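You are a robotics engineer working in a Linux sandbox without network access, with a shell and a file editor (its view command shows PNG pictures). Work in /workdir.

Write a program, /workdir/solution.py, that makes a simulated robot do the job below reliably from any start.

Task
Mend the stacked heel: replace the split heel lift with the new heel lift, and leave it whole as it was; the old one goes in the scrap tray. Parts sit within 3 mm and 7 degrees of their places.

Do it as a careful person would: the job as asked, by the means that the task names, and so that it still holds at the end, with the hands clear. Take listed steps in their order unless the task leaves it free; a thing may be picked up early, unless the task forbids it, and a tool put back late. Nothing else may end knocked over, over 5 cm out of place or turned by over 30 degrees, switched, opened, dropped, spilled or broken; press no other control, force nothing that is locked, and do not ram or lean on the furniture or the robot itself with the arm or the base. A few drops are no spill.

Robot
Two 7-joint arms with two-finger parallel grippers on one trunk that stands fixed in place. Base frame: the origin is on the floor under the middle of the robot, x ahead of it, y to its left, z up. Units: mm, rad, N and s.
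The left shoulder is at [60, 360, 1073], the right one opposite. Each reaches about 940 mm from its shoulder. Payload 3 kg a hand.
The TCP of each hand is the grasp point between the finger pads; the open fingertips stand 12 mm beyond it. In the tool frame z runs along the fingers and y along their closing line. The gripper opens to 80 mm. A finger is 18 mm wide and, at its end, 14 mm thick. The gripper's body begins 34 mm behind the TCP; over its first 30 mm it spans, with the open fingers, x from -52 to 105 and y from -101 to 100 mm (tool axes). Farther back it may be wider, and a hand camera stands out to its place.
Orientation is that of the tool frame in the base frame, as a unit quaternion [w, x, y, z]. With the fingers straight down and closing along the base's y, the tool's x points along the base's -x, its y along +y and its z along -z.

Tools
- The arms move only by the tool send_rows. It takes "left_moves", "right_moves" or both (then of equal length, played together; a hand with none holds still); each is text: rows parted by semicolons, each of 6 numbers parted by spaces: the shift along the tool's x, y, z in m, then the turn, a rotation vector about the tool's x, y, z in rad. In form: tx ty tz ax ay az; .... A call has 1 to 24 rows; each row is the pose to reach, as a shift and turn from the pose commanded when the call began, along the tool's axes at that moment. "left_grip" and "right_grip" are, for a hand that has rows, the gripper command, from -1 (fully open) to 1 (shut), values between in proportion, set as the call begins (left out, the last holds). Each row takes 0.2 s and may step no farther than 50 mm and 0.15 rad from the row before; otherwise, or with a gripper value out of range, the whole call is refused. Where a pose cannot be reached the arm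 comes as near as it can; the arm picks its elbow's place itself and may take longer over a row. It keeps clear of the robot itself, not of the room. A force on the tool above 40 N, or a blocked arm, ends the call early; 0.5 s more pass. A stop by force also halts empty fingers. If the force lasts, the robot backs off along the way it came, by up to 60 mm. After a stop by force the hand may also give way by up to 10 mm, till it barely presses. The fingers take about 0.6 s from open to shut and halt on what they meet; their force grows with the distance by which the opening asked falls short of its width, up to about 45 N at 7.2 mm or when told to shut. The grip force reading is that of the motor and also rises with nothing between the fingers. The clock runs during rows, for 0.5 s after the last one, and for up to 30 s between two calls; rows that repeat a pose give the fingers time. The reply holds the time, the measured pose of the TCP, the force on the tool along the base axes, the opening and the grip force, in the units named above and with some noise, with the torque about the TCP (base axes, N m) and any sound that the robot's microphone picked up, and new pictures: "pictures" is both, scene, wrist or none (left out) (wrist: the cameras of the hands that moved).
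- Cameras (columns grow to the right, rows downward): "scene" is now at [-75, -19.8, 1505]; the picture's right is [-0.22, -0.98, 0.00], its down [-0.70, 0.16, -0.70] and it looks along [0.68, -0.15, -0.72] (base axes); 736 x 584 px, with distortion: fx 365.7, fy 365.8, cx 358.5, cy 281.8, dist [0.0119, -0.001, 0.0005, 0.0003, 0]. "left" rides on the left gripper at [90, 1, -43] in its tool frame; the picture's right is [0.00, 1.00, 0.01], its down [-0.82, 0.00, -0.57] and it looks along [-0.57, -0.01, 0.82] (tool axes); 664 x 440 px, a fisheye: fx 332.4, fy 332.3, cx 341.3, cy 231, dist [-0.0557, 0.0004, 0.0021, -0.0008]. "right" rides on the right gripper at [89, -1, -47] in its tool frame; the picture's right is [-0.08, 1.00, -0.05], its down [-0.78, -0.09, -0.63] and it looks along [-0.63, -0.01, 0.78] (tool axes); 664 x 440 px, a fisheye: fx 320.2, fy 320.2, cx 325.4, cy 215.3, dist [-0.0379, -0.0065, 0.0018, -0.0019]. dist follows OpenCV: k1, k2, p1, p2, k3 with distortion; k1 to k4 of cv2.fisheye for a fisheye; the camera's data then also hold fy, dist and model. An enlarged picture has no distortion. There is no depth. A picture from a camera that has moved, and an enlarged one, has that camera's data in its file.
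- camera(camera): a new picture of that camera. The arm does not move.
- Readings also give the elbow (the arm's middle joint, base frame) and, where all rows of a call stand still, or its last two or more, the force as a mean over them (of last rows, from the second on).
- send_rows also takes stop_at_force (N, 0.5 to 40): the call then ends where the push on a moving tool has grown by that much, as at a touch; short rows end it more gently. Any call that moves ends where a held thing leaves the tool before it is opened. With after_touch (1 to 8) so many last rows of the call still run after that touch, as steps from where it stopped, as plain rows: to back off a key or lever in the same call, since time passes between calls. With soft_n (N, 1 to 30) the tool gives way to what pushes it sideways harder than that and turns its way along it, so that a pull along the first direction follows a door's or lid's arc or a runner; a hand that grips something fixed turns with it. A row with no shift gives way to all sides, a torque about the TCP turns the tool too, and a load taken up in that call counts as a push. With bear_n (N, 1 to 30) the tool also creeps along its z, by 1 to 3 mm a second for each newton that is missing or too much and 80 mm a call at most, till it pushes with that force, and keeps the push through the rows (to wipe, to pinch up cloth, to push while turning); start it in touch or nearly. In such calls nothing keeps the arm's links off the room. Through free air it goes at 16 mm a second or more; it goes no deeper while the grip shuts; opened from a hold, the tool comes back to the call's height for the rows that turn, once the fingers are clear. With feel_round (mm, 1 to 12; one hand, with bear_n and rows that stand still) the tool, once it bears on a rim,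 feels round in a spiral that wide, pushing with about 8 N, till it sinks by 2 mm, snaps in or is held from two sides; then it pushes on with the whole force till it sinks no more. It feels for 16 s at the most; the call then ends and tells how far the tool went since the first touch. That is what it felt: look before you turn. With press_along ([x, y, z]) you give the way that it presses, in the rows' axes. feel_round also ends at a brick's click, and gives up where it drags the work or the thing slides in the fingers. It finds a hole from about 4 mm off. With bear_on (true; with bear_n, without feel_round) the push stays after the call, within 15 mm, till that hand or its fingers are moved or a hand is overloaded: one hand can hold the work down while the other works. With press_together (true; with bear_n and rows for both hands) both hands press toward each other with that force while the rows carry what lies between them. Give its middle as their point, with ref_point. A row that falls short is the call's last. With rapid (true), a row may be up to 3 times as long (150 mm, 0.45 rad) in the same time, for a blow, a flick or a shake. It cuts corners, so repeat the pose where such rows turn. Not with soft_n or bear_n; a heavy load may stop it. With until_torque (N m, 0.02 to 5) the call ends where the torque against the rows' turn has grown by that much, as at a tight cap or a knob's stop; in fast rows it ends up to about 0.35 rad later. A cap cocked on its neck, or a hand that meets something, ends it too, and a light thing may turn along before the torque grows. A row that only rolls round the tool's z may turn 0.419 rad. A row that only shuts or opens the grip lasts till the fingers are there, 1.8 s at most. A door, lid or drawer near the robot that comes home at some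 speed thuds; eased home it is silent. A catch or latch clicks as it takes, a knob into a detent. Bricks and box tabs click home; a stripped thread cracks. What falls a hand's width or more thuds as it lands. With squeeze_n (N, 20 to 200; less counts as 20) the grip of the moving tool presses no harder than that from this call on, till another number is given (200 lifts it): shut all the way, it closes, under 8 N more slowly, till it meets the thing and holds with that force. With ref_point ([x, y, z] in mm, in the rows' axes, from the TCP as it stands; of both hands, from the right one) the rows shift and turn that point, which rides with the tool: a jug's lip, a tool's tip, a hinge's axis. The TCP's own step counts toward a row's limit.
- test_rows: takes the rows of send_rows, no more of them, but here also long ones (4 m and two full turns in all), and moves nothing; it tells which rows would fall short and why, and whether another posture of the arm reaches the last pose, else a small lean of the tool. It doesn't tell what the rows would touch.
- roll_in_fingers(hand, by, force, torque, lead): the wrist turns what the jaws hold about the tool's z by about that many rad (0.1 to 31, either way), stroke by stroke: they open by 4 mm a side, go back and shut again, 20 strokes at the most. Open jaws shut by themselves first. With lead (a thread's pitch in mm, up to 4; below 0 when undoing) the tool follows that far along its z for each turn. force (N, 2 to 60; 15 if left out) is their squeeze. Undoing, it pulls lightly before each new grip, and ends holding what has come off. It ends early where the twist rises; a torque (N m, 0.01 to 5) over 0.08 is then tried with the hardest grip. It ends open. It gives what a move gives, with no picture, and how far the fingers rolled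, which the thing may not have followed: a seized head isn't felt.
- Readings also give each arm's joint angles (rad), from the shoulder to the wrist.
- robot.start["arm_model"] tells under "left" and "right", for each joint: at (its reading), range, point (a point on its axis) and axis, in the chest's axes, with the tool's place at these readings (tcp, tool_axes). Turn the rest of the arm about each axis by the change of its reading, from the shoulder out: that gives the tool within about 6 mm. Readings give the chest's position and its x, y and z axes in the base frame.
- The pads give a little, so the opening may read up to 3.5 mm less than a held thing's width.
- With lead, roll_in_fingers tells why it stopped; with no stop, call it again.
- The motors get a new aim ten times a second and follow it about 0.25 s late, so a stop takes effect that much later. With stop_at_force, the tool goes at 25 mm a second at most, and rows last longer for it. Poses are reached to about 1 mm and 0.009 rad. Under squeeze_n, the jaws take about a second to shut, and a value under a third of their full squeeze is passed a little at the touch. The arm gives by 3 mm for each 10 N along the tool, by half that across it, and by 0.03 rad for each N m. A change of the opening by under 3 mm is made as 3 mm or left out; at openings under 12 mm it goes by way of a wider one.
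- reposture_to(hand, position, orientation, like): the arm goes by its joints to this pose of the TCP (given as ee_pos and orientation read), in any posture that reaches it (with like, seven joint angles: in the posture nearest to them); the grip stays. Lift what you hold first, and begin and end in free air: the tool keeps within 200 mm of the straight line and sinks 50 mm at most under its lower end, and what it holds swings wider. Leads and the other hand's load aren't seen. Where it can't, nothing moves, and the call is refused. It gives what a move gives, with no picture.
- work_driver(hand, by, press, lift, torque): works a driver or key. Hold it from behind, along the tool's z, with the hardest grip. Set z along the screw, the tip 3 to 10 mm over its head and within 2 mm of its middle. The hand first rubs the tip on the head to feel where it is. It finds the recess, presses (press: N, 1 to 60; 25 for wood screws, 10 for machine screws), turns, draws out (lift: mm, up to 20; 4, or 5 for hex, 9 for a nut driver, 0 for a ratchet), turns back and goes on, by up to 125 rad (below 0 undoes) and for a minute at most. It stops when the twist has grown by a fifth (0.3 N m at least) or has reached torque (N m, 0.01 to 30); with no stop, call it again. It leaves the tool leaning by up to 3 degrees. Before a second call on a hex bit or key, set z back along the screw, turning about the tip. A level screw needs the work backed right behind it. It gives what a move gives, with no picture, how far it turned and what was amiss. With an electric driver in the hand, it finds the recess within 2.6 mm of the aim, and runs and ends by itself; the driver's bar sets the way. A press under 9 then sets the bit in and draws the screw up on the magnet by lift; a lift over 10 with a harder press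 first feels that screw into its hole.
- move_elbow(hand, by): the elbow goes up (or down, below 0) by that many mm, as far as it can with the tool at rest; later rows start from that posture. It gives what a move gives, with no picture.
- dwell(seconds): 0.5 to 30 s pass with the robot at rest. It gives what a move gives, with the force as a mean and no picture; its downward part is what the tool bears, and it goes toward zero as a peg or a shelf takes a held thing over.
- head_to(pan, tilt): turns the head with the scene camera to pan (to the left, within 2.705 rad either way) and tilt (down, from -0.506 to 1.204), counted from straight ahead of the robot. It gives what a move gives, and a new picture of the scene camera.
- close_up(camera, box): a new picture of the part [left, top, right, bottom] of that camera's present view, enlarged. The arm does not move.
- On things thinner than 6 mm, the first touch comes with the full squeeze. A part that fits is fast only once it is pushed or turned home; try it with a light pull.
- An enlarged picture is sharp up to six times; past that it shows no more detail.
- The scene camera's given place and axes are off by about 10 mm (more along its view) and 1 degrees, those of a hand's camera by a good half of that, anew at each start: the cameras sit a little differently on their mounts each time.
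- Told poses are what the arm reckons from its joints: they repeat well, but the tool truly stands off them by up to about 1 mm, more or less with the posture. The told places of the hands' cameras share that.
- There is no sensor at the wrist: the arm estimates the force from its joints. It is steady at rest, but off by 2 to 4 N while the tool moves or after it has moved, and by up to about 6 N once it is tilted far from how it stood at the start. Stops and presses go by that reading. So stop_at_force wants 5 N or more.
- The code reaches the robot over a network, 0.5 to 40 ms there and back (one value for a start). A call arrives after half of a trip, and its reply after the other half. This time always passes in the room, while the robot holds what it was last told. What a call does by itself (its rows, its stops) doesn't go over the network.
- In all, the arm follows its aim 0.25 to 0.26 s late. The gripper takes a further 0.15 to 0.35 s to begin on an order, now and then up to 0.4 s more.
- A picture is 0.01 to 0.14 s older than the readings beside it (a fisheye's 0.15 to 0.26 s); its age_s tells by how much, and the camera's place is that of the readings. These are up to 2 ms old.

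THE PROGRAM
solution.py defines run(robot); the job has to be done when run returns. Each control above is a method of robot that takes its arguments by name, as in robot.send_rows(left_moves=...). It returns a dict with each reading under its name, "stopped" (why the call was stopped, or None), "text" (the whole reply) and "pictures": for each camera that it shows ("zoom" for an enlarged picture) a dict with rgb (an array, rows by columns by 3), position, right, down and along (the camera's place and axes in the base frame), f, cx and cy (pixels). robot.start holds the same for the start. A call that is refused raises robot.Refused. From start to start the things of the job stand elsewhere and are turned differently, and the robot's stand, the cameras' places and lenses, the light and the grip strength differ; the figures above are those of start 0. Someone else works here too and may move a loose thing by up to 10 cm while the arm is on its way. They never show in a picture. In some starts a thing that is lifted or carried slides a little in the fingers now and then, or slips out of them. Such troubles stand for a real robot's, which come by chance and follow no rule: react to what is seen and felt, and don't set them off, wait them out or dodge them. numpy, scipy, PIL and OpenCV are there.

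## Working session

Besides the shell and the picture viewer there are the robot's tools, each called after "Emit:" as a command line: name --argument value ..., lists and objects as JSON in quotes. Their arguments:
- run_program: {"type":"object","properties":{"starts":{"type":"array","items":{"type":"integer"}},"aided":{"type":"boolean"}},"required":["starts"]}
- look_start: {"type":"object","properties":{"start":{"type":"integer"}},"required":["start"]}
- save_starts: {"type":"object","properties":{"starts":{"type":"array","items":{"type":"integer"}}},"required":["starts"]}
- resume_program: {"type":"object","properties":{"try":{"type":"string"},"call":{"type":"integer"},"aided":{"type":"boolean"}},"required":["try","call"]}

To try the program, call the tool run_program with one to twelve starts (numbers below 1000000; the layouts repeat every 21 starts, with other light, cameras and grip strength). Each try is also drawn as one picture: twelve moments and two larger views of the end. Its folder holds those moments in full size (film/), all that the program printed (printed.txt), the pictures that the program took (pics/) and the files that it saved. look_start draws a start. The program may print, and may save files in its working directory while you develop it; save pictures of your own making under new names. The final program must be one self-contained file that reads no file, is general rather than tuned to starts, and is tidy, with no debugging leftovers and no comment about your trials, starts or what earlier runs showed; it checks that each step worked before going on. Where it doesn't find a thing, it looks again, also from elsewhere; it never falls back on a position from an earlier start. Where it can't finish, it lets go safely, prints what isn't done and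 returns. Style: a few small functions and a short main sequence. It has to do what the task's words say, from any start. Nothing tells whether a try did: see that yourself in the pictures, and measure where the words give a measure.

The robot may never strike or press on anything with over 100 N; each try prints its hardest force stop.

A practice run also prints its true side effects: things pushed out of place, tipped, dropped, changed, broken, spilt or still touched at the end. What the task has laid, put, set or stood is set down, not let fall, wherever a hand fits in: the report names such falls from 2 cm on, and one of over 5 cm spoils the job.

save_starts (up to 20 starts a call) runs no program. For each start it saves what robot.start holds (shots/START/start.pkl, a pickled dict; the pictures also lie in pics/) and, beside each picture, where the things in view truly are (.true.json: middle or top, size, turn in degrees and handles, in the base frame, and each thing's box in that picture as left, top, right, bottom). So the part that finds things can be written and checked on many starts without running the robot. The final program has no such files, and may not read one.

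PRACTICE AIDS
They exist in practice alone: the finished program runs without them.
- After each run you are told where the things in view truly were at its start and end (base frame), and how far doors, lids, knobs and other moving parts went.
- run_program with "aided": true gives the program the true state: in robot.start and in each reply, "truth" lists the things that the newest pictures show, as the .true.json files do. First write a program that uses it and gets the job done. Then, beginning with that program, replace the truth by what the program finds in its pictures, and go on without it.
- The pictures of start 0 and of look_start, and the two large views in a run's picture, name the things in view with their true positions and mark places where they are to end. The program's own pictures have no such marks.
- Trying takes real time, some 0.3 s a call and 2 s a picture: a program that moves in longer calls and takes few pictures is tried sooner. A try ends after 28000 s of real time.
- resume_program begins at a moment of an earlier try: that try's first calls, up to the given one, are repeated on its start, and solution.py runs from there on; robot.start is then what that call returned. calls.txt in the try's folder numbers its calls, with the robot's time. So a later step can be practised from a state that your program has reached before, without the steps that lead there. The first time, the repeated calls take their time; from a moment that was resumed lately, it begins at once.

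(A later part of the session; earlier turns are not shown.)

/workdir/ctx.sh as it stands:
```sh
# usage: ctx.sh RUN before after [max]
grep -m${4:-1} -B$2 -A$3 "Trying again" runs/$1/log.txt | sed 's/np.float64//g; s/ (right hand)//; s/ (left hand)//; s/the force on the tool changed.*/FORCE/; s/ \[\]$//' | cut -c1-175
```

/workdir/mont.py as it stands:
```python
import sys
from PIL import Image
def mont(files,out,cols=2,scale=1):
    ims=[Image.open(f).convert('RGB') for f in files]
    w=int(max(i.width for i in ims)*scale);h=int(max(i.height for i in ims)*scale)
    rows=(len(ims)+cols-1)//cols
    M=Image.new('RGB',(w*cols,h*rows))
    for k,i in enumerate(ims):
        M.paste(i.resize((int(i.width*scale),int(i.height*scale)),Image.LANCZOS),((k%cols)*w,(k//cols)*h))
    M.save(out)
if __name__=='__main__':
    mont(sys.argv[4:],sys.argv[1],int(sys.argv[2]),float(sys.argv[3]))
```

```bash
cd /workdir && cat p2.py; sh ctx.sh 029_start93 14 8 2; cat runs/029_start93/printed.txt | grep -v '^#' | head
```

```text
# ---------------------------------------------------------------- the bench

HAND_BODY = np.concatenate([grid((-22, 22), span(104, 26), [36]), grid((-32, 32), span(104, 26), (85, 140)),
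                            grid((-108, -75), (-16, 16), (30, 65)), grid([53], (-18, 18), (45, 90)),
                            grid((-46, 46), [0], (110, 160))])
LOADED_HAND = np.concatenate([HAND_BODY, grid(span(32, 16), span(28, 14), [-15]), grid([0], (-42, 42), [-12])])
SHOE_DISCS = np.array([(-5, 38), (25, 38), (55, 38), (85, 44), (105, 44), (125, 45), (150, 42), (178, 34)])
TALLEST = 200.0
BLOCKED = 1000


class Bench:
    """A map of the bench top: where it is bare, where it ends, and how tall the things on it may be."""
    STEP, REACH = 2.5, 700

    def __init__(self, heel):
        self.centre = heel[:3, 3] - HEEL_HEIGHT * UP
        self.height = self.centre[2]
        self.shoe = apply(heel, grid(SHOE_DISCS[:, 0], [0], [0]))
        self.bare, self.tops, self.lines, self.bumps = False, TALLEST, 0, []
        self.points = self.front = None

    def add(self, view, hand, loaded):
        plan, self.points = view.from_above(self.centre, self.REACH, self.STEP)
        rays = self.points - view.camera[:3, 3]
        limit = apply(hand, np.array([[-45.0 if loaded else -16.0, 0, -16]]))[0] - view.camera[:3, 3]
        seen = (rays @ np.cross(hand[:3, 1], limit) > 0) & (norm(rays, axis=2) < -1.6 * rays[..., 2])
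        seen &= ndimage.minimum_filter(plan.picture["rgb"].max(2), 5) > 0
        light = plan.tone.mean(2)
        rough = cv2.morphologyEx(plan.tone, cv2.MORPH_GRADIENT, np.ones((3, 3))).max(2)
        even = seen & (rough < 0.06)
        shade = plan.tone - np.median(plan.tone[even & (light >= np.percentile(light[even], 60))], 0)
        plain = seen & (rough < 0.13) & (np.ptp(shade, axis=2) < 0.15) & (shade.mean(2) > -0.6)
        labels = ndimage.label(ndimage.binary_opening(plain, iterations=3))[0]
        bare = (labels > 0) & (np.bincount(labels.ravel())[labels] * self.STEP ** 2 > 20000)
        self.bare = np.where(seen, bare, self.bare)
        self.lines |= cv2.Canny(np.uint8(60 * (light - np.log(DARK))), 25, 50) * seen
        for z in np.arange(0, TALLEST, 12):
            looked_through = sample(np.float32(bare), plan.project(self.points + z * UP)) > 0.5
            self.tops = np.minimum(self.tops, np.where(looked_through, z, TALLEST))

    def find_front(self):
        """The front edge is the longest straight line that runs between the shoe and the robot."""
        found = cv2.HoughLines(self.lines, 1, np.radians(0.25), 50)
        for distance, angle in [] if found is None else found.reshape(-1, 2):
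            normal = np.array([np.cos(angle), -np.sin(angle), 0])
            offset = normal @ self.points[0, 0] + distance * self.STEP
            normal, offset = normal * np.sign(offset), abs(offset)
            if normal @ self.centre - offset > 90 and normal @ self.centre > 0.7 * norm(self.centre[:2]):
                self.front = normal, offset
                self.tops[self.depth(self.points) < 25] = 0
                return True
        return False

    def depth(self, points):
        """How far behind the front edge."""
        return points @ self.front[0] - self.front[1]

    def read(self, chart, points):
        return sample(np.float32(chart), (points - self.points[0, 0])[..., :2] / (self.STEP, -self.STEP))

    def at_back(self):
        """The part behind the shoe, where things stand whose tops may pass for bare bench."""
        return self.depth(self.points) > self.depth(self.centre) + 60

    def room(self):
        """For each map point, the distance to the nearest thing or edge."""
        return ndimage.distance_transform_edt(self.bare & (self.depth(self.points) > 0) & ~self.at_back()) * self.STEP

    def beside_shoe(self, points):
        return (norm(points[..., None, :2] - self.shoe[:, :2], axis=-1) - SHOE_DISCS[:, 1]).min(-1)

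    def crowding(self, hands):
        """A cost for each hand pose: a little for space not seen empty, a lot for the shoe, the bench or a past bump."""
        points = apply(np.array(hands), HAND_BODY)
        heights = points[..., 2] - self.height
        gap = np.minimum(np.maximum(self.beside_shoe(points), heights - HEEL_HEIGHT), 2 * (heights - 3)).min(-1)
        bumps = sum(norm((points - apply(bump, HAND_BODY))[..., :2], axis=2).max(1) < 30 for bump in self.bumps)
        unseen = (self.read(self.tops, points) > heights).sum(-1)
        return 3 * unseen + np.maximum(25 - gap, 0) + 100 * bumps + BLOCKED * (gap < 3)

    def carry_heights(self, hands):
        """How low a loaded hand may pass through each of these poses."""
        tops = np.max([self.tops, HEEL_HEIGHT * (self.beside_shoe(self.points) < 0), 110 * self.at_back()], 0)
        points = apply(hands, LOADED_HAND)
        needed = (self.read(ndimage.maximum_filter(tops, 13), points) - points[..., 2]).max(1) + hands[:, 2, 3]
        return self.height + np.clip(needed + 15, 55, HEEL_HEIGHT + 32)


# ---------------------------------------------------------------- an arm

class Miss(Exception):
    """A step did not work; it may be tried again."""


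TOOL_TO_HAND = pose(pitch=np.pi)
FOLDED, STRETCHED = 218.0, 683.0


def spaced(track, step):
    """A track of hand coordinates, cut into steps that fit into one row each."""
    change = np.diff(track, axis=0)
    turn = norm(change[:, 3:6], axis=1) + np.abs(change[:, 6])
    rows = np.r_[0, np.cumsum(np.maximum(norm(change[:, :3], axis=1) / step, turn / 0.13) + 1e-6)]
    ticks = np.linspace(0, rows[-1], int(rows[-1]) + 2)
    return np.column_stack([np.interp(ticks, rows, column) for column in track.T])


def poses(track):
    return twist(track[:, :6]) @ twist(np.outer(track[:, 6], np.eye(6)[5]))


class Arm:
    """One arm with its camera. The hand's frame is the tool's, turned over: z up the wrist, x away from the camera."""

    def __init__(self, robot, side):
        self.robot, self.side, self.reply = robot, side, robot.start
        self.shoulder = np.add(robot.start["chest position"], robot.start["arm_model"][side]["point"][0])
        self.mid_turn = np.pi / 4 if side == "right" else -np.pi / 4
        self.lens = View(robot.start["pictures"][side])
        self.mount = inv(self.hand) @ self.lens.told
        self.fix, self.white, self.calibrated = np.eye(4), 1.0, False
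        self.aim, self.grip, self.shut = self.hand, None, False

    @property
    def hand(self):
        tool = pose(self.reply[f"{self.side}_ee_pos"])
        tool[:3, :3] = Rotation.from_quat(np.roll(self.reply[f"{self.side}_orientation"], -1)).as_matrix()
        return tool @ TOOL_TO_HAND

    @property
    def opening(self):
        return self.reply[f"{self.side}_grip_width"]

    @property
    def loaded(self):
        return self.shut and self.opening > 6 and self.reply[f"{self.side}_grip_force"] > 5

    def bearing(self, point):
        return np.arctan2(point[1] - self.shoulder[1], point[0] - self.shoulder[0])

    def distance(self, point):
        return norm(point[:2] - self.shoulder[:2])

    def polar(self, bearing, radius, z):
        return pose((*self.shoulder[:2], z), bearing) @ pose((radius, 0, 0))

    def toward(self, point, z, short=0.0, farthest=735.0):
        """An easy pose at this height that faces the point, over it or short of it."""
        return self.polar(self.bearing(point), np.clip(self.distance(point) - short, 320, farthest), z)

    def slack(self, hand):
        """How far within the arm's reach this pose lies; below 0 where the arm or the wrist's turn falls short."""
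        flange = (hand[:3, 3] - self.shoulder) @ hand[:3, :3] + 207 * UP
        turn = np.arctan2(flange[1], flange[0])
        if abs(wrap(turn + self.mid_turn)) > 2.8:
            return -1.0
        wrist = hand[:3, :3] @ (flange - (88 * np.cos(turn), 88 * np.sin(turn), 0))
        return min(STRETCHED - norm(wrist), norm(wrist[:2]) - FOLDED)

    def coordinates(self, hand):
        """A pose as its place, its lean and its turn, the last within the range that the wrist's stops allow."""
        lean = Rotation.align_vectors(hand[:3, 2], UP)[0]
        middle = self.bearing(hand[:3, 3]) + self.mid_turn
        return np.r_[hand[:3, 3], lean.as_rotvec(), middle + wrap(yaw_of(lean.inv().as_matrix() @ hand[:3, :3]) - middle)]

    def line(self, goal):
        return np.array([self.coordinates(self.aim), self.coordinates(goal)])

    def send(self, hands, **options):
        """Play these poses; False if stopped. Rows count from the aim: where the hand is, or lower if it presses."""
        rows = [untwist(TOOL_TO_HAND @ inv(self.aim) @ hand @ TOOL_TO_HAND) / (1e3, 1e3, 1e3, 1, 1, 1) for hand in hands]
        options[f"{self.side}_moves"] = "; ".join(" ".join(f"{value:.5f}" for value in row) for row in rows)
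        try:
            self.reply = self.robot.send_rows(**options)
        except self.robot.Refused as why:
            raise Miss(f"a move was refused ({why})") from why
        pressing = self.reply[f"{self.side}_force"][2] > 4 and not self.reply["stopped"]
        self.aim = raised(self.hand, min(hands[-1][2, 3] - self.hand[2, 3], 0) if pressing else 0)
        print("#", self.side, self.reply["t"], show(hands[-1]), "->", show(self.hand), self.reply[f"{self.side}_force"], self.opening, self.reply[f"{self.side}_grip_force"], (self.reply["stopped"] or "")[:75], [l for l in self.reply["text"].split("\n") if "heard" in l or "reach" in l or "felt" in l or "touch" in l])
        return not self.reply["stopped"]

    def follow(self, track, step, **options):
        """Move along a track of coordinates; False if the hand did not get to its end."""
        hands = poses(np.r_[spaced(track, step)[1:], track[-1:]])
        parts = np.array_split(hands, len(hands) // 23 + 1)
        return all(self.send(part, **options) for part in parts) and close(self.hand, hands[-1], 8, 0.06)

    def go(self, goal, step=35.0, **options):
        return self.follow(self.line(goal), step, **options)

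    def move(self, goal, step=35.0, **options):
        self.check(self.go(goal, step, **options))

    def check(self, arrived):
        if not arrived:
            raise Miss(f"the {self.side} hand did not arrive ({self.reply['stopped'] or 'out of reach'})")

    def unwind(self):
        """Take up the first posture again if the shoulder has wound itself toward a stop."""
        joints, position, orientation = (f"{self.side}_{name}" for name in ("joint angles", "ee_pos", "orientation"))
        if abs(self.reply[joints][2]) > 1.5:
            with suppress(self.robot.Refused):
                self.reply = self.robot.reposture_to(hand=self.side, position=self.reply[position],
                                                     orientation=self.reply[orientation], like=self.robot.start[joints])
            self.aim = self.hand
            print("# unwound", self.reply[joints])

    def rise(self, z):
        if self.hand[2, 3] < z - 5:
            self.move(raised(self.hand, z - self.hand[2, 3]), 25)

    def feel(self, goal, force):
        """Creep toward the goal until the hand is pushed back; gives how far above the goal it stands."""
        self.go(goal, 1.5, stop_at_force=force)
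        return self.hand[2, 3] - goal[2, 3]

    def jaws(self, opening, ease=0.0):
        self.shut = opening == 0
        if abs(self.opening - opening) > 2:
            self.send([raised(self.hand, ease)] * 4, **{f"{self.side}_grip": 1 - opening / 40})

    def look(self):
        return View(self.robot.camera(camera=self.side)["pictures"][self.side], self.fix, self.white)

    def look_at(self, point, radius):
        camera = self.hand @ self.mount @ self.fix
        pixel = self.lens.project(point[None], camera)[0]
        half = min(self.lens.picture["f"] * np.arctan2(radius, norm(point - camera[:3, 3])), self.lens.size.min() / 2)
        pixel = np.clip(pixel, half, self.lens.size - half)
        reply = self.robot.close_up(camera=self.side, box=[int(v) for v in (*(pixel - half), *(pixel + half))])
        return View(reply["pictures"]["zoom"], self.fix, self.white)
# right 131.2 [591.5 -324.3 992.6 | 3.5 19.7 -0.1] -> [591.5 -324.1 992.9 | 3.4 19.7 0.0] [2.1, -0.7, -0.2] 58.1 0.1 
# right 134.1 [494.5 -503.7 960.7 | -72.8 2.2 -8.7] -> [495.0 -504.1 960.5 | -72.5 2.5 -8.5] [2.6, 0.1, -1.4] 58.1 0.0 
# right 136.8 [413.7 -653.4 933.8 | -136.0 0.0 0.0] -> [413.4 -654.0 934.8 | -136.0 -0.2 0.3] [0.8, -0.4, -0.8] 58.1 0.1 
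#   fits [(0.94)]
# again rubber tip 0.94 [415.9 -650.5 872.0 | -135.8 0.0 0.0] -0.04 None
# right 139.5 [413.8 -652.6 890.0 | -135.8 0.0 0.0] -> [414.0 -652.7 890.0 | -136.0 -0.2 -0.2] [-0.6, -0.1, -1.0] 58.1 0.0 
#   fits [(0.96)]
# again rubber tip 0.96 [416.0 -650.7 871.3 | -136.0 0.0 0.0] -0.03 -0.04
# right 142.7 [413.8 -652.8 874.3 | -136.0 0.0 0.0] -> [413.8 -652.7 874.1 | -136.0 0.1 0.1] [0.3, 0.5, -0.2] 58.1 0.0 
# right 144.4 [413.8 -652.7 874.1 | -136.0 0.1 0.1] -> [413.7 -652.7 874.0 | -136.0 0.1 0.1] [0.1, 0.7, -0.4] 46.5 30.5 
# right 146.1 [413.7 -652.7 891.5 | -136.0 0.1 0.1] -> [413.5 -652.7 891.8 | -136.0 0.1 0.1] [0.3, 0.2, 0.7] 46.5 30.4  ['heard: pop']
# cost 3.2 of 2595 there is no free spot on the bench
# carry [187, 187, 187, 187, 187, 187, 185, 185]
# right 149.3 [476.0 -540.8 900.8 | -136.0 0.1 0.1] -> [476.5 -540.5 901.3 | -136.0 -0.1 0.3] [-0.1, -0.3, 0.4] 36.3 0.1 stopped in row 8: the held thing left the tool; the co
Trying again: the right hand did not arrive (stopped in row 8: the held thing left the tool; the commanded pose is now the measured one)
# right 151.4 [476.5 -540.5 901.3 | -136.0 -0.1 0.3] -> [476.5 -540.6 901.3 | -136.0 -0.0 0.4] [-0.1, 0.1, 0.5] 79.9 0.0  ['heard: thud, thud']
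# right 152.5 [476.5 -540.6 930.8 | -136.0 -0.0 0.4] -> [476.0 -540.3 930.7 | -136.0 -0.0 0.4] [1.7, 0.9, -0.3] 79.9 0.0 
# right 157.3 [474.4 -464.1 990.8 | -14.1 20.1 0.0] -> [474.7 -464.1 991.0 | -14.0 20.1 -0.1] [1.6, -1.4, -1.6] 79.9 0.1 
# cands [0.58, 0.54, 0.53, 0.49, 0.47, 0.46, 0.45, 0.43, 0.42, 0.42, 0.49, 0.48, 0.5, 0.47, 0.46, 0.43, 0.45, 0.44]
#   fits [(0.18), (0.14), (0.14)]
# again rubber tip 0.18 [732.9 -332.9 743.5 | -97.0 0.0 0.0] -0.03 -0.04
#   fits [(0.27), (0.22), (0.21)]
# again rubber tip 0.27 [662.9 -681.3 729.4 | -102.8 0.0 0.0] -0.07 -0.04
--
#   fits [(0.41), (0.48), (0.47)]
# again rubber tip 0.48 [388.0 -644.9 879.5 | -136.6 -0.5 3.1] 0.03 -0.04
#   fits [(0.45), (0.54), (0.64)]
# again rubber tip 0.64 [413.2 -650.8 850.9 | -135.8 -0.2 179.5] 0.03 -0.04
#   fits [(0.41), (0.82)]
# again rubber tip 0.82 [427.2 -461.2 843.3 | -156.2 -36.3 -2.5] 0.19 -0.04
#   fits [(0.29), (0.76), (0.18)]
# again rubber tip 0.76 [421.8 -461.0 846.9 | 34.3 36.3 8.7] 0.05 -0.04
# grip 0.0 right [3.0 -0.0 3.0 | -0.0 0.0 -0.0]
# right 336.9 [162.8 -663.8 991.7 | -71.3 20.1 -0.1] -> [162.7 -663.8 991.7 | -71.2 20.0 -0.2] [1.8, -0.1, -0.8] 58.1 0.2 
# right 341.6 [425.5 -459.1 930.8 | 34.3 36.3 8.7] -> [426.0 -459.1 931.0 | 34.3 36.4 8.8] [2.4, -1.0, -2.8] 58.1 0.0 
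# right 343.3 [425.5 -459.1 907.5 | 34.3 36.3 8.7] -> [425.8 -459.2 907.3 | 34.3 36.4 8.8] [1.5, -0.4, -1.8] 58.1 0.1 
#   fits [(0.13), (0.08), (0.04)]
# again rubber tip 0.13 [416.7 -462.7 855.0 | 66.9 27.3 26.3] -0.03 -0.04
Trying again: the rubber tip does not lie as expected
# right 346.4 [425.8 -459.2 930.8 | 34.3 36.4 8.8] -> [425.5 -458.6 930.8 | 34.1 36.2 8.6] [2.1, -2.7, -3.5] 58.1 0.1 
# right 348.7 [393.3 -381.1 990.8 | -3.6 20.1 0.0] -> [393.1 -381.5 990.5 | -3.6 19.9 -0.1] [3.1, -2.1, -0.3] 58.1 0.0 
# cands [0.52, 0.46, 0.45, 0.45, 0.44, 0.43, 0.43, 0.43, 0.42, 0.42, 0.45, 0.43, 0.45, 0.44, 0.51, 0.45, 0.56, 0.46]
#   fits [(0.24), (0.4), (0.3)]
# again rubber tip 0.4 [573.5 -684.1 851.2 | -68.0 26.4 -6.1] -0.0 -0.04
#   fits [(0.28), (0.32), (0.36)]
# again rubber tip 0.36 [561.4 -672.2 848.5 | -43.7 30.2 -177.5] 0.0 -0.04
# right 361.6 [708.6 -323.1 990.8 | 3.3 20.1 -0.0] -> [708.9 -322.9 990.8 | 3.3 20.2 0.1] [1.6, -0.6, -1.4] 58.1 0.0 
T: the right hand  row 8 (right hand): the held thing left the tool; the commanded po
T: the rubber tip does not lie as expected
T: the rubber tip was not found
T: the rubber tip was not found
The heel is not mended: the rubber tip was not found
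```

```bash
cd /workdir && ls runs/029_start93 | head; ls runs/029_start93/film; ls runs/029_start93/*.png; sed -n '1,400p' p1.py
```

```text
calls.txt
film
film.png
log.pkl
log.txt
pics
printed.txt
solution.py
00_0s.png
01_31s.png
02_79s.png
03_131s.png
04_166s.png
05_219s.png
06_297s.png
07_375s.png
08_473s.png
09_588s.png
10_771s.png
11_926s.png
runs/029_start93/film.png
"""Mend a stacked heel: unstack it down to the split lift, scrap that one, and restack with the new lift.

Poses are 4 x 4 matrices in the base frame (mm). A layer's frame lies on its narrow face, midway between
its two holes, with x toward the flat breast and z out of that face.
"""
from contextlib import suppress
from dataclasses import dataclass
from functools import cached_property
from itertools import chain, product

import cv2
import numpy as np
from numpy.linalg import inv, norm
from scipy import ndimage
from scipy.optimize import least_squares
from scipy.spatial.transform import Rotation

# ---------------------------------------------------------------- geometry

THICK = 10.0
BREAST = 26.0
HOLE_X = 11.0
TIP_LEVEL = 4
HEEL_HEIGHT = 155.0
PINS_BELOW_TOP = 2.0
REST_HEIGHT = 14.0
TRAY = np.array([125.0, 105.0, 26.0])
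TRAY_FLOOR = 4.0
FINGERTIP = 12.0
UP = np.array([0.0, 0.0, 1.0])


def pose(xyz=(0, 0, 0), yaw=0.0, pitch=0.0, roll=0.0):
    out = np.eye(4)
    out[:3, :3] = Rotation.from_euler("ZYX", [yaw, pitch, roll]).as_matrix()
    out[:3, 3] = xyz
    return out


def twist(steps):
    """Poses from shifts and rotation vectors (... x 6)."""
    steps = np.array(steps, float)
    out = np.tile(np.eye(4), steps.shape[:-1] + (1, 1))
    out[..., :3, :3] = Rotation.from_rotvec(steps[..., 3:]).as_matrix()
    out[..., :3, 3] = steps[..., :3]
    return out


def untwist(frame):
    return np.r_[frame[:3, 3], Rotation.from_matrix(frame[:3, :3]).as_rotvec()]


def apply(frame, points):
    return points @ np.swapaxes(frame[..., :3, :3], -1, -2) + frame[..., None, :3, 3]


def yaw_of(frame):
    return np.arctan2(frame[1, 0], frame[0, 0])


def raised(frame, height):
    return pose(height * UP) @ frame


def close(first, second, shift, turn):
    step = untwist(inv(first) @ second)
    return norm(step[:3]) < shift and norm(step[3:]) < turn


def wrap(angle):
    return (angle + np.pi) % (2 * np.pi) - np.pi


def grid(*axes):
    return np.stack(np.meshgrid(*axes, indexing="ij"), -1).reshape(-1, len(axes)).astype(float)


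def span(reach, step):
    return np.arange(-round(reach / step), round(reach / step) + 1) * step


def turned_over(place):
    """The frame on a layer's other face."""
    return place @ pose(-THICK * UP, roll=np.pi)


def upper_face(place):
    return place if place[2, 2] > 0 else turned_over(place)


def levelled(place):
    return pose(place[:3, 3], yaw_of(place), roll=np.pi * (place[2, 2] < 0))


# ---------------------------------------------------------------- edge models
# A model is an array of edge samples: point, tangent, and the normals of the two faces that meet there.

def edge(points, tangents, first, second):
    return np.stack(np.broadcast_arrays(points, tangents, first, second), 1).astype(float)


def width(level):
    return 58.0 - 2.6 * level


def length(level):
    return 59.0 - 2.0 * level


def outline(level, z, face=None):
    """The heel's D-shaped section at this level."""
    radius = width(level) / 2
    centre = BREAST - length(level) + radius
    angles = np.radians(np.linspace(94, 266, 26))
    normals = [(np.cos(a), np.sin(a), 0) for a in angles]
    points = [(centre + (radius - 0.1) * x, (radius - 0.1) * y, z) for x, y, _ in normals]
    for side in (-1, 1):
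        points += [(x, side * radius, z) for x in np.linspace(centre + 1, BREAST - 1.5, 10)]
        normals += [(0, side, 0)] * 10
    points += [(BREAST, y, z) for y in np.linspace(1.5 - radius, radius - 1.5, 18)]
    normals = np.array(normals + [(1, 0, 0)] * 18, float)
    wall = normals + np.outer(np.interp(normals[:, 0], [-1, 0, 1], [0.2, 0.13, 0]), UP)
    return edge(np.array(points), np.cross(UP, normals), wall, wall if face is None else face)


def holes(z, face):
    angles = np.linspace(0, 2 * np.pi, 12, endpoint=False)
    rays = np.c_[np.cos(angles), np.sin(angles), 0 * angles]
    return np.concatenate([edge(radius * rays + (x, 0, z) - depth * face, np.cross(UP, rays), face, face)
                           for x in (-HOLE_X, HOLE_X) for radius, depth in ((3.8, 0), (2.8, 1))])


def ribs():
    halves = [18.5] * 5 + [16.5, 12.0]
    points = [(BREAST - 7 - 6 * k + side, half * part, 0.4)
              for k, half in enumerate(halves) for side in (-1, 1) for part in (-0.8, 0, 0.8)]
    ends = [(BREAST - 7 - 6 * k, half * side, 0.4) for k, half in enumerate(halves) for side in (-1, 1)]
    return np.concatenate([edge(np.array(points), (0, 1, 0), UP, UP), edge(np.array(ends), (1, 0, 0), UP, UP)])


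def layer_model(level):
    marks = [ribs()] if level == TIP_LEVEL else [holes(0, UP), outline(level + 0.4, -THICK / 2)]
    return np.concatenate([outline(level + 1, 0, UP), outline(level, -THICK, -UP), holes(-THICK, -UP), *marks])


def stack_model(top):
    """The heel up to the layer `top`, in that layer's frame."""
    seams = [outline(level - 0.2 * (level % 1), THICK * (level - top - 1)) for level in np.arange(0.5, top, 0.5)]
    return np.concatenate([layer_model(top), *seams])


def tray_model():
    """The tray's silhouette: the foot of a wall that faces the camera, the rim of any other."""
    sides = []
    for quarter in range(4):
        out, along = pose(yaw=quarter * np.pi / 2)[:3, :2].T
        rim = out * TRAY / 2 + np.outer(span(abs(along @ TRAY) / 2 - 10, 4), along)
        sides += [edge(rim, along, UP - 8 * out, UP - 8 * out), edge(rim - TRAY[2] * UP, along, out, out)]
    return np.concatenate(sides)


def visible(model, place, view):
    sight = (inv(place) @ view.camera)[:3, 3] - model[:, 0]
    facing = np.einsum("nkj,nj->nk", model[:, 2:], sight) / norm(sight, axis=1)[:, None]
    return model[facing.max(1) > 0.12]


# ---------------------------------------------------------------- pictures

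DARK = 20.0


class View:
    """A picture with its camera; `fix` corrects the camera's told pose and `white` its colour cast."""

    def __init__(self, picture, fix=np.eye(4), white=1.0):
        self.picture, self.white = picture, white
        self.told = pose(picture["position"])
        axes = np.column_stack([picture[k] for k in ("right", "down", "along")])
        self.told[:3, :3] = Rotation.from_matrix(axes).as_matrix()
        self.camera = self.told @ fix
        self.size = np.array(picture["rgb"].shape[1::-1])

    @cached_property
    def tone(self):
        return np.log(cv2.GaussianBlur(np.asarray(self.picture["rgb"], np.float32), (0, 0), 0.7) + DARK)

    def project(self, points, camera=None):
        x, y, z = np.moveaxis(apply(inv(self.camera if camera is None else camera), points), -1, 0)
        lens, k = self.picture, self.picture.get("dist")
        if lens.get("model") == "fisheye":
            radius = np.hypot(x, y) + 1e-9
            angle = np.arctan2(radius, z)
            scale = angle * np.polyval([*k[::-1], 1], np.minimum(angle, 1.3) ** 2) / radius
            x, y = x * scale, y * scale
        else:
            x, y = x / np.maximum(z, 1), y / np.maximum(z, 1)
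        return np.stack([lens["f"] * x + lens["cx"], lens.get("fy", lens["f"]) * y + lens["cy"]], -1)

    def pixels_per_mm(self, point):
        return self.picture["f"] / max(apply(inv(self.camera), point[None])[0, 2], 1)

    def inside(self, pixels):
        return ((pixels >= 2) & (pixels <= self.size - 3)).all(-1)

    def tones_at(self, points):
        return sample(self.tone, self.project(points))

    def warmth_at(self, points):
        """Red against blue, from -1 to 1, whatever the brightness."""
        rgb = (np.exp(self.tones_at(points)) - DARK) / self.white
        return (rgb[..., 0] - rgb[..., 2]) / (rgb.sum(-1) + DARK)

    def cast(self):
        """The usual colour of the picture's bright parts."""
        rgb = self.picture["rgb"].reshape(-1, 3).astype(float)
        bright = rgb[rgb.min(1) >= np.percentile(rgb.min(1), 70)]
        return np.median(bright / bright.mean(1, keepdims=True), 0)

    def from_above(self, centre, reach, step):
        """The picture redrawn as a map of the level plane through `centre`."""
        ticks = span(reach, step)
        points = centre + np.stack([*np.meshgrid(ticks, -ticks), np.zeros((len(ticks),) * 2)], -1)
        pixels = self.project(points)
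        rgb = np.asarray(self.picture["rgb"], np.float32)
        rgb = cv2.GaussianBlur(rgb, (0, 0), np.clip(0.4 * step * self.pixels_per_mm(centre), 0.3, 5))
        x, y, height = (self.camera[:3, 3] - points[0, 0]) / step
        return View(dict(rgb=sample(rgb, pixels) * self.inside(pixels)[..., None], position=self.camera[:3, 3],
                         right=(1, 0, 0), down=(0, -1, 0), along=-UP, f=height, cx=x, cy=-y)), points

    def edge_field(self, blur):
        """Each pixel's edge direction, as a doubled angle whose length levels off at 1."""
        gx, gy = (cv2.Sobel(self.tone, -1, *order, scale=1 / 8) for order in ((1, 0), (0, 1)))
        tensor = np.dstack([(gy * gy - gx * gx).sum(2), -2 * (gx * gy).sum(2), (gx * gx + gy * gy).sum(2)])
        tensor = cv2.GaussianBlur(tensor, (0, 0), blur)
        strength = tensor[..., 2:]
        grain = np.percentile(np.r_[strength[strength > 1e-9], 0], 30)
        return tensor[..., :2] / (strength + np.float32(2 * grain + 4e-5 / blur))


def sample(image, pixels):
    flat = np.clip(pixels, -9, 9999).astype(np.float32).reshape(-1, pixels.shape[-2], 2)
    parts = [cv2.remap(image, flat[k:k + 30000], None, cv2.INTER_LINEAR, borderMode=cv2.BORDER_REPLICATE)
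             for k in range(0, len(flat), 30000)]
    return np.concatenate(parts).reshape(pixels.shape[:-1] + image.shape[2:])


# ---------------------------------------------------------------- fitting models to pictures

def drawn(view, model, places):
    """Pixels and unit directions of a model's edges."""
    pixels = view.project(apply(places, model[:, 0]))
    along = view.project(apply(places, model[:, 0] + 0.1 * model[:, 1])) - pixels
    return pixels, along / (norm(along, axis=-1, keepdims=True) + 1e-12)


def doubled(directions):
    x, y = np.moveaxis(directions, -1, 0)
    return np.stack([x * x - y * y, 2 * x * y], -1)


def candidates(view, model, centre, reach, count, step=1.5):
    """The best (score, pose) matches of a model's upper face on the level plane through `centre`."""
    face = model[model[:, 3, 2] == 1]
    half = int(norm(face[:, 0], axis=1).max() / step) + 2
    plan, points = view.from_above(centre, reach + half * step, step)
    field = plan.edge_field(0.8).astype(np.float32)
    yaws, scores = np.radians(np.arange(0, 360, 5)), []
    for yaw in yaws:
        turned = face[:, :2] @ pose(yaw=yaw)[:2, :3].T * (1, -1)
        columns, rows = np.rint(turned[:, 0] / step + half).astype(int).T
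        template = np.zeros((2 * half + 1, 2 * half + 1, 2), np.float32)
        np.add.at(template, (rows, columns), doubled(turned[:, 1]) / len(face))
        scores.append(cv2.matchTemplate(field, template, cv2.TM_CCORR))
    best, turn = np.max(scores, 0), np.argmax(scores, 0)
    peaks = sorted(zip(*np.nonzero(best == ndimage.maximum_filter(best, int(20 / step)))), key=lambda p: -best[p])
    return [(best[r, c], pose(points[r + half, c + half], yaws[turn[r, c]])) for r, c in peaks[:count]]


def best_places(view, model, places, blur, count=1):
    """Distinct ones of these similar poses at which the model's edges agree best with the picture."""
    middle = places[len(places) // 2]
    model = visible(model, middle, view)
    field = view.edge_field(max(blur * view.pixels_per_mm(middle[:3, 3]), 0.8))
    scores = []
    for batch in np.array_split(places, len(places) // 2000 + 1):
        pixels, along = drawn(view, model, batch)
        scores.append(((sample(field, pixels) * doubled(along)).sum(-1) * view.inside(pixels)).mean(-1))
    ranked, best = places[np.argsort(-np.concatenate(scores))], []
    while len(ranked) and len(best) < count:
        best.append(ranked[0])
        marks = apply(ranked, model[::12, 0])
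        ranked = ranked[norm(marks - marks[0], axis=-1).max(1) > 4 * blur]
    return best


def edge_matches(view, model, place, reach):
    """For each visible model point: the picture's edge next to it, the normal there (mm per pixel), the gap in mm."""
    model = visible(model, place, view)
    pixels, along = drawn(view, model, place)
    across = along[:, ::-1] * (1, -1)
    scale = view.pixels_per_mm(place[:3, 3])
    ticks = span(max(reach * scale, 1.5) + 3, 0.5)
    probes = pixels[:, None] + ticks[:, None] * across[:, None]
    profile = np.mean([sample(view.tone, probes + side * scale * along[:, None]) for side in span(0.5, 0.25)], 0)
    slope = np.sqrt(ndimage.gaussian_filter1d((np.gradient(profile, 0.5, axis=1) ** 2).sum(-1), 0.45 * scale, axis=1))
    before, middle, after = slope[:, :-2], slope[:, 1:-1], slope[:, 2:]
    peak = (middle > before) & (middle >= after) & (middle > 0.004 + 1.5 * np.percentile(slope, 20))
    merit = peak * np.sqrt(middle) * np.exp(-0.5 * (ticks[1:-1] / max(0.6 * reach * scale, 1)) ** 2)
    at = np.arange(len(model)), merit.argmax(1)
    bend = np.minimum(before[at] - 2 * middle[at] + after[at], -1e-9)
    gap = ticks[1:-1][at[1]] + 0.25 * (before[at] - after[at]) / bend
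    gap[~(peak[at] & view.inside(pixels))] = np.nan
    return model[:, 0], pixels + gap[:, None] * across, across / scale, gap / scale


def misfit(view, matches, place, camera=None):
    points, pixels, normals, gaps = matches
    return ((view.project(apply(place, points), camera) - pixels) * normals).sum(1)[np.isfinite(gaps)]


def support(view, model, place):
    """The share of the model's visible edges that the picture bears out."""
    gaps = edge_matches(view, model, place, 0.5)[3]
    return np.mean(np.abs(gaps) < max(0.3, 0.8 / view.pixels_per_mm(place[:3, 3])))


def refine(view, model, place, free=(0, 1, 2, 5)):
    """Fit the pose along these of its own six axes."""
    axes = np.eye(6)[list(free)] * (1, 1, 1, 0.03, 0.03, 0.03)
    for reach in (2.0, 1.4, 1.0, 0.7, 0.5):
        matches = edge_matches(view, model, place, reach)
        step = least_squares(lambda x: np.r_[misfit(view, matches, place @ twist(x @ axes)), 0.01 * x],
                             np.zeros(len(free)), loss="cauchy", f_scale=reach / 4, max_nfev=12).x
        place = place @ twist(step @ axes)
    return place


def best_fit(view, model, guesses, free=(0, 1, 2, 5)):
    """(support, pose) of the best refined guess."""
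    places = [refine(view, model, guess, free) for guess in guesses]
    return max(((support(view, model, place), place) for place in places), key=lambda fit: fit[0])


def fit_flat(view, model, centres, reach):
    """(support, pose) of a model that lies level near one of these points."""
    found = sorted((c for centre in centres for c in candidates(view, model, centre, reach, 1, 1.0)),
                   key=lambda c: -c[0])
    return best_fit(view, model, [place @ pose((x, 0, 0)) for _, place in found[:3] for x in (0, -6, 6)])


def fit_loose(view, model, place):
    """(support, pose) of a layer that lies about there: as expected if that fits, else leaning or upside down."""
    near = place @ twist(grid(span(4, 1), span(4, 1), span(2, 2), [0], [0], span(0.08, 0.04)))
    fits = [best_fit(view, model, [place, *best_places(view, model, near, 0.5, 3)])]
    leans = twist(grid(span(4.5, 1.5), span(4.5, 1.5), [0], span(0.5, 0.125), span(0.5, 0.125), span(0.16, 0.08)))
    for face, doubt in ((place, 0.07), (turned_over(place), 0.12)):
        if max(fit for fit, _ in fits) < 0.78:
            fit, found = best_fit(view, model, best_places(view, model, face @ leans, 0.7, 6), range(6))
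            fits.append((fit - doubt, found))
    print("#   fits", [round(f, 2) for f, _ in fits])
    return max(fits, key=lambda fit: fit[0])


def fit_camera(views, places, model, height):
    """The camera's correction and the thing's pose that reconcile several views of one level thing."""
    def unpack(x):
        return twist(x[:6] * (1, 1, 1, 0.01, 0.01, 0.01)), places[0] @ pose(x[6:9], 0.01 * x[9])

    def anchor(x):
        return np.r_[0.02 * x[:6], 30 * (unpack(x)[1][2, 3] - height)]

    def pose_errors(x):
        fix, place = unpack(x)
        errors = [untwist(inv(place) @ v.told @ fix @ inv(v.camera) @ p) for v, p in zip(views, places)]
        return np.r_[(np.array(errors) * (1, 1, 1, 10, 10, 50)).ravel(), anchor(x)]

    def edge_errors(x):
        fix, place = unpack(x)
        return np.concatenate([*(misfit(v, m, place, v.told @ fix) for v, m in zip(views, matches)), anchor(x)])

    matches = [edge_matches(v, model, refine(v, model, p, range(6)), 0.5) for v, p in zip(views, places)]
    x = least_squares(pose_errors, np.zeros(10), loss="soft_l1").x
    x = least_squares(edge_errors, x, loss="soft_l1").x
    return *unpack(x), np.abs(pose_errors(x)[:-7]).max()


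def crack_marks(view, heel):
    """For each lift, how dark the darkest upright mark is that crosses its side."""
    dips = []
    for level in np.arange(0.25, TIP_LEVEL, 0.5):
        side = np.sign((inv(heel) @ view.camera)[1, 3]) * width(level) / 2
        line = grid(np.arange(-9, BREAST - 2, 0.2), [side], [THICK * (level - TIP_LEVEL - 1)])
        light = view.tones_at(apply(heel, line)).mean(1)
        dips.append((ndimage.median_filter(light, 41, mode="nearest") - light).max())
    return np.reshape(dips, (-1, 2)).min(1)
```

View /workdir/runs/029_start93/film.png

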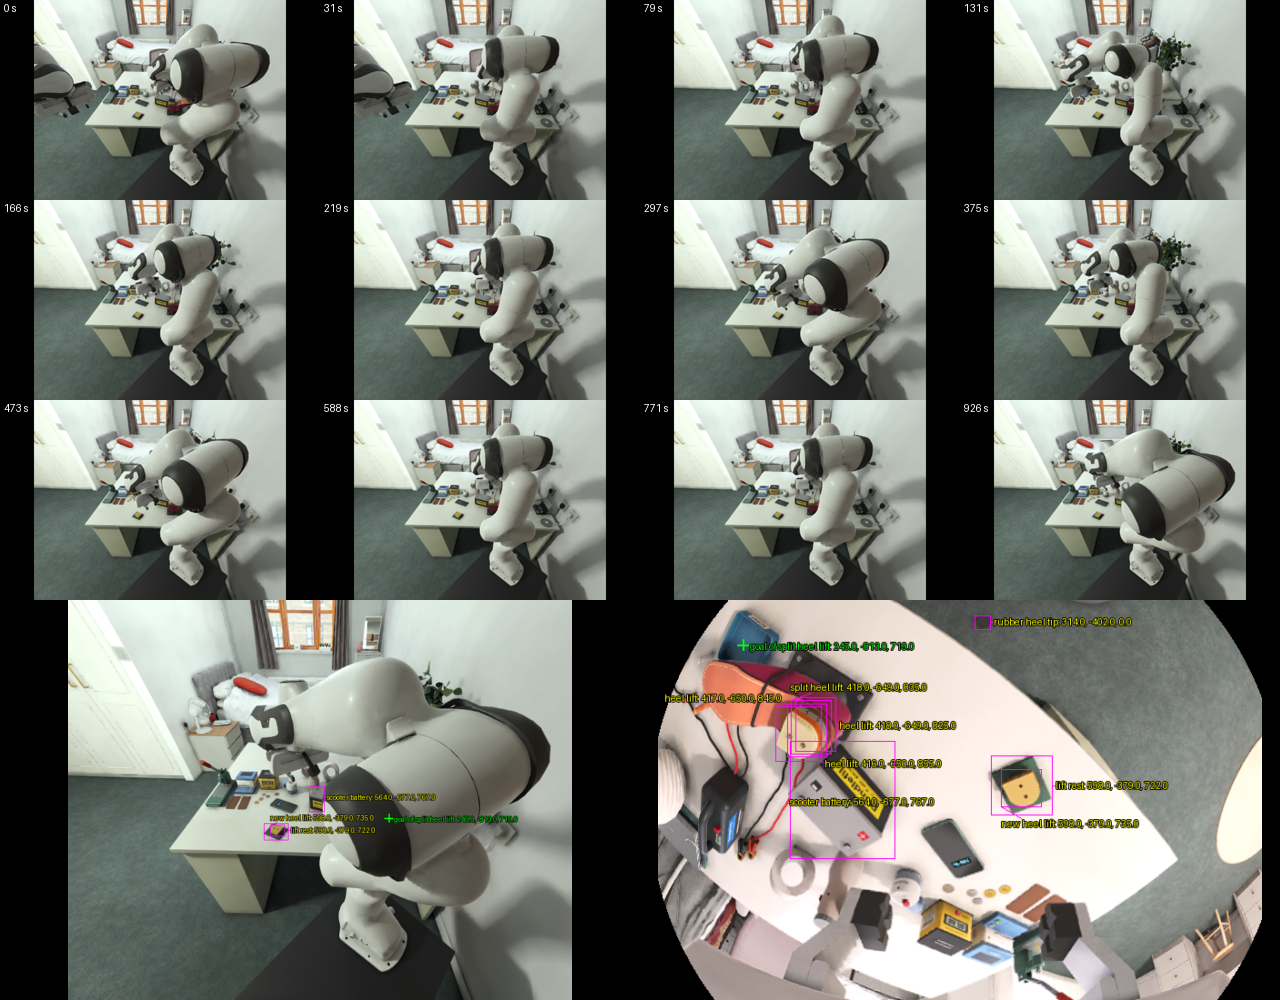

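```bash
cd /workdir; cat slips.py; python3 slips.py 2>&1 | tail -50
```

```text
import glob,pickle,numpy as np,re
for f in sorted(glob.glob('runs/0[12]*/log.txt')):
    L=open(f).read().split('\n')
    cal=[l for l in L if l.startswith('# calib')]
    fr=[l for l in L if l.startswith('# front')]
    if not cal: continue
    m=re.findall(r'\[([-\d.]+) ([-\d.]+) ([-\d.]+) \| ([-\d.]+)',cal[-1])
    if not m: continue
    heel=np.array(m[-1],float)
    c,s=np.cos(np.radians(heel[3])),np.sin(np.radians(heel[3]))
    def rel(p): d=p[:2]-heel[:2]; return np.array([c*d[0]+s*d[1],-s*d[0]+c*d[1],p[2]-heel[2]+155]).round().astype(int)
    for i,l in enumerate(L):
        if l.startswith('# right') and 'held thing left' in l:
            p=np.array(re.findall(r'-> \[([-\d.]+) ([-\d.]+) ([-\d.]+)',l)[0],float)
            nx=next((x for x in L[i:] if x.startswith('# again') and float(re.findall(r' (0\.\d+) \[',x)[0])>0.58),None)
            if nx:
                q=np.array(re.findall(r'\[([-\d.]+) ([-\d.]+) ([-\d.]+) \| ([-\d.]+) ([-\d.]+) ([-\d.]+)',nx)[0],float)
                print(f[5:-8],nx[8:16],rel(p),'->',rel(q),'d',int(np.linalg.norm(p[:2]-q[:2])),q[4:].round())
            else: print(f[5:-8],rel(p),'lost')
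012_start3 [-331  -52   78] lost
013_start5 lift 4 0 [-98 -98  25] -> [ -1   0 146] d 138 [0. 0.]
013_start5 split li [  2  -1 171] -> [  0   0 125] d 2 [0. 0.]
013_start5 lift 4 0 [-201 -105  157] -> [-205 -104   10] d 4 [0. 0.]
013_start5 lift 4 0 [-205 -106   54] -> [ -4   0 140] d 227 [0. 0.]
015_start3 lift 3 0 [ 30 -52 214] -> [  19 -143   11] d 91 [0. 0.]
016_start14 rubber t [  3  -1 209] -> [  6  -8 160] d 7 [ 6. 15.]
016_start15 rubber t [-122  -88  184] -> [-124  -88   10] d 3 [0. 0.]
016_start17 lift 3 0 [ 71 -61 216] -> [-116   21    9] d 203 [0. 0.]
016_start17 new lift [-199  -55  215] -> [-244  -56   16] d 45 [12.  0.]
016_start7 lift 3 0 [ 352 -104  162] -> [ 10   0 135] d 357 [0. 0.]
020_start14 rubber t [-72 -13 187] -> [-215  -12   10] d 142 [0. 0.]
020_start14 lift 4 0 [-113  -54  160] -> [-82 -74  12] d 37 [0. 0.]
020_start17 split li [179  -8 187] -> [143  -5 163] d 36 [0. 0.]
021_start21 lift 3 0 [  2  -1 170] -> [ -1   0 137] d 3 [0. 0.]
021_start21 lift 3 0 [-100  -30  182] -> [-87 -32  10] d 13 [ 1. -0.]
021_start21 lift 4 0 [ 56  -2 188] -> [ 49  -3 129] d 7 [-23. -14.]
021_start22 split li [266 -32 186] -> [304 -47   7] d 41 [ -0. 180.]
021_start23 rubber t [  2   0 175] -> [ -1   0 156] d 3 [0. 0.]
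021_start33 lift 3 0 [-124  -29   94] -> [-135  -28   21] d 10 [0. 0.]
021_start33 lift 4 0 [-90 -93 114] -> [-105  -96   12] d 15 [0. 0.]
021_start40 lift 3 0 [-87 -31 186] -> [  2  -2 116] d 93 [ -0. 180.]
029_start50 lift 3 0 [  3   0 168] -> [  0   0 136] d 3 [0. 0.]
029_start50 rubber t [-113  -58  142] -> [-116  -58   11] d 3 [ 0. -0.]
```

```bash
cd /workdir && grep -n "tray\|Trying\|drag" runs/029_start175/log.txt | cut -c1-150 | head -50; cat pics.py
```

```text
34:# tray 0.38 [509.1 800.2 752.1 | 128.0 0.0 0.0]
35:# tray 0.63 [843.7 25.6 752.1 | 151.0 0.0 0.0]
36:# tray 0.96 [840.8 25.1 752.1 | 150.8 0.0 0.0]
42:# tray 0.34 [838.0 16.9 752.1 | 147.7 0.0 0.0]
44:# tray 0.67 [843.7 23.9 752.1 | -29.5 0.0 0.0]
49:# cost 113.8 of 2260 the hand can't get into the tray
58:# tray 1.0 [804.3 18.9 752.1 | -30.2 0.0 0.0]
60:# tray 0.0 [552.7 808.9 752.1 | 35.4 0.0 0.0]
63:# tray 0.25 [794.2 26.3 752.1 | 149.5 0.0 0.0]
64:# tray 0.26 [748.1 43.8 752.1 | 129.8 0.0 0.0]
66:# tray 1.0 [803.3 19.3 752.1 | 150.0 0.0 0.0]
68:# tray 1.0 [803.0 18.2 752.1 | 150.4 0.0 0.0]
70:# tray 0.0 [529.8 801.6 752.1 | 153.7 0.0 0.0]
71:# tray 0.27 [566.3 833.8 752.1 | 128.8 0.0 0.0]
76:The heel is not mended: the scrap tray was not found
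import sys,os,pickle,glob
run,t0,t1=sys.argv[1],float(sys.argv[2]),float(sys.argv[3]); n=int(sys.argv[4]) if len(sys.argv)>4 else 6
run='runs/'+run
log=pickle.load(open(run+'/log.pkl','rb'))
files={c:sorted(glob.glob(f'{run}/pics/*_{c}.png'),key=lambda f:int(f.split('/')[-1].split('_')[0])) for c in ['scene','left','right','zoom']}
now=0;fs=[]
for _,_,kw,r in log:
    now=r.get('t',now)
    for c in r['pictures']:
        if files[c]:
            f=files[c].pop(0)
            if t0<=now<=t1: fs.append((now,f))
fs=fs[:n]; print([(t,f.split('/')[-1]) for t,f in fs])
os.system('python3 mont.py v/a.png %d 0.55 '%min(len(fs),4 if len(fs)>6 else 3)+' '.join(f for t,f in fs))
```

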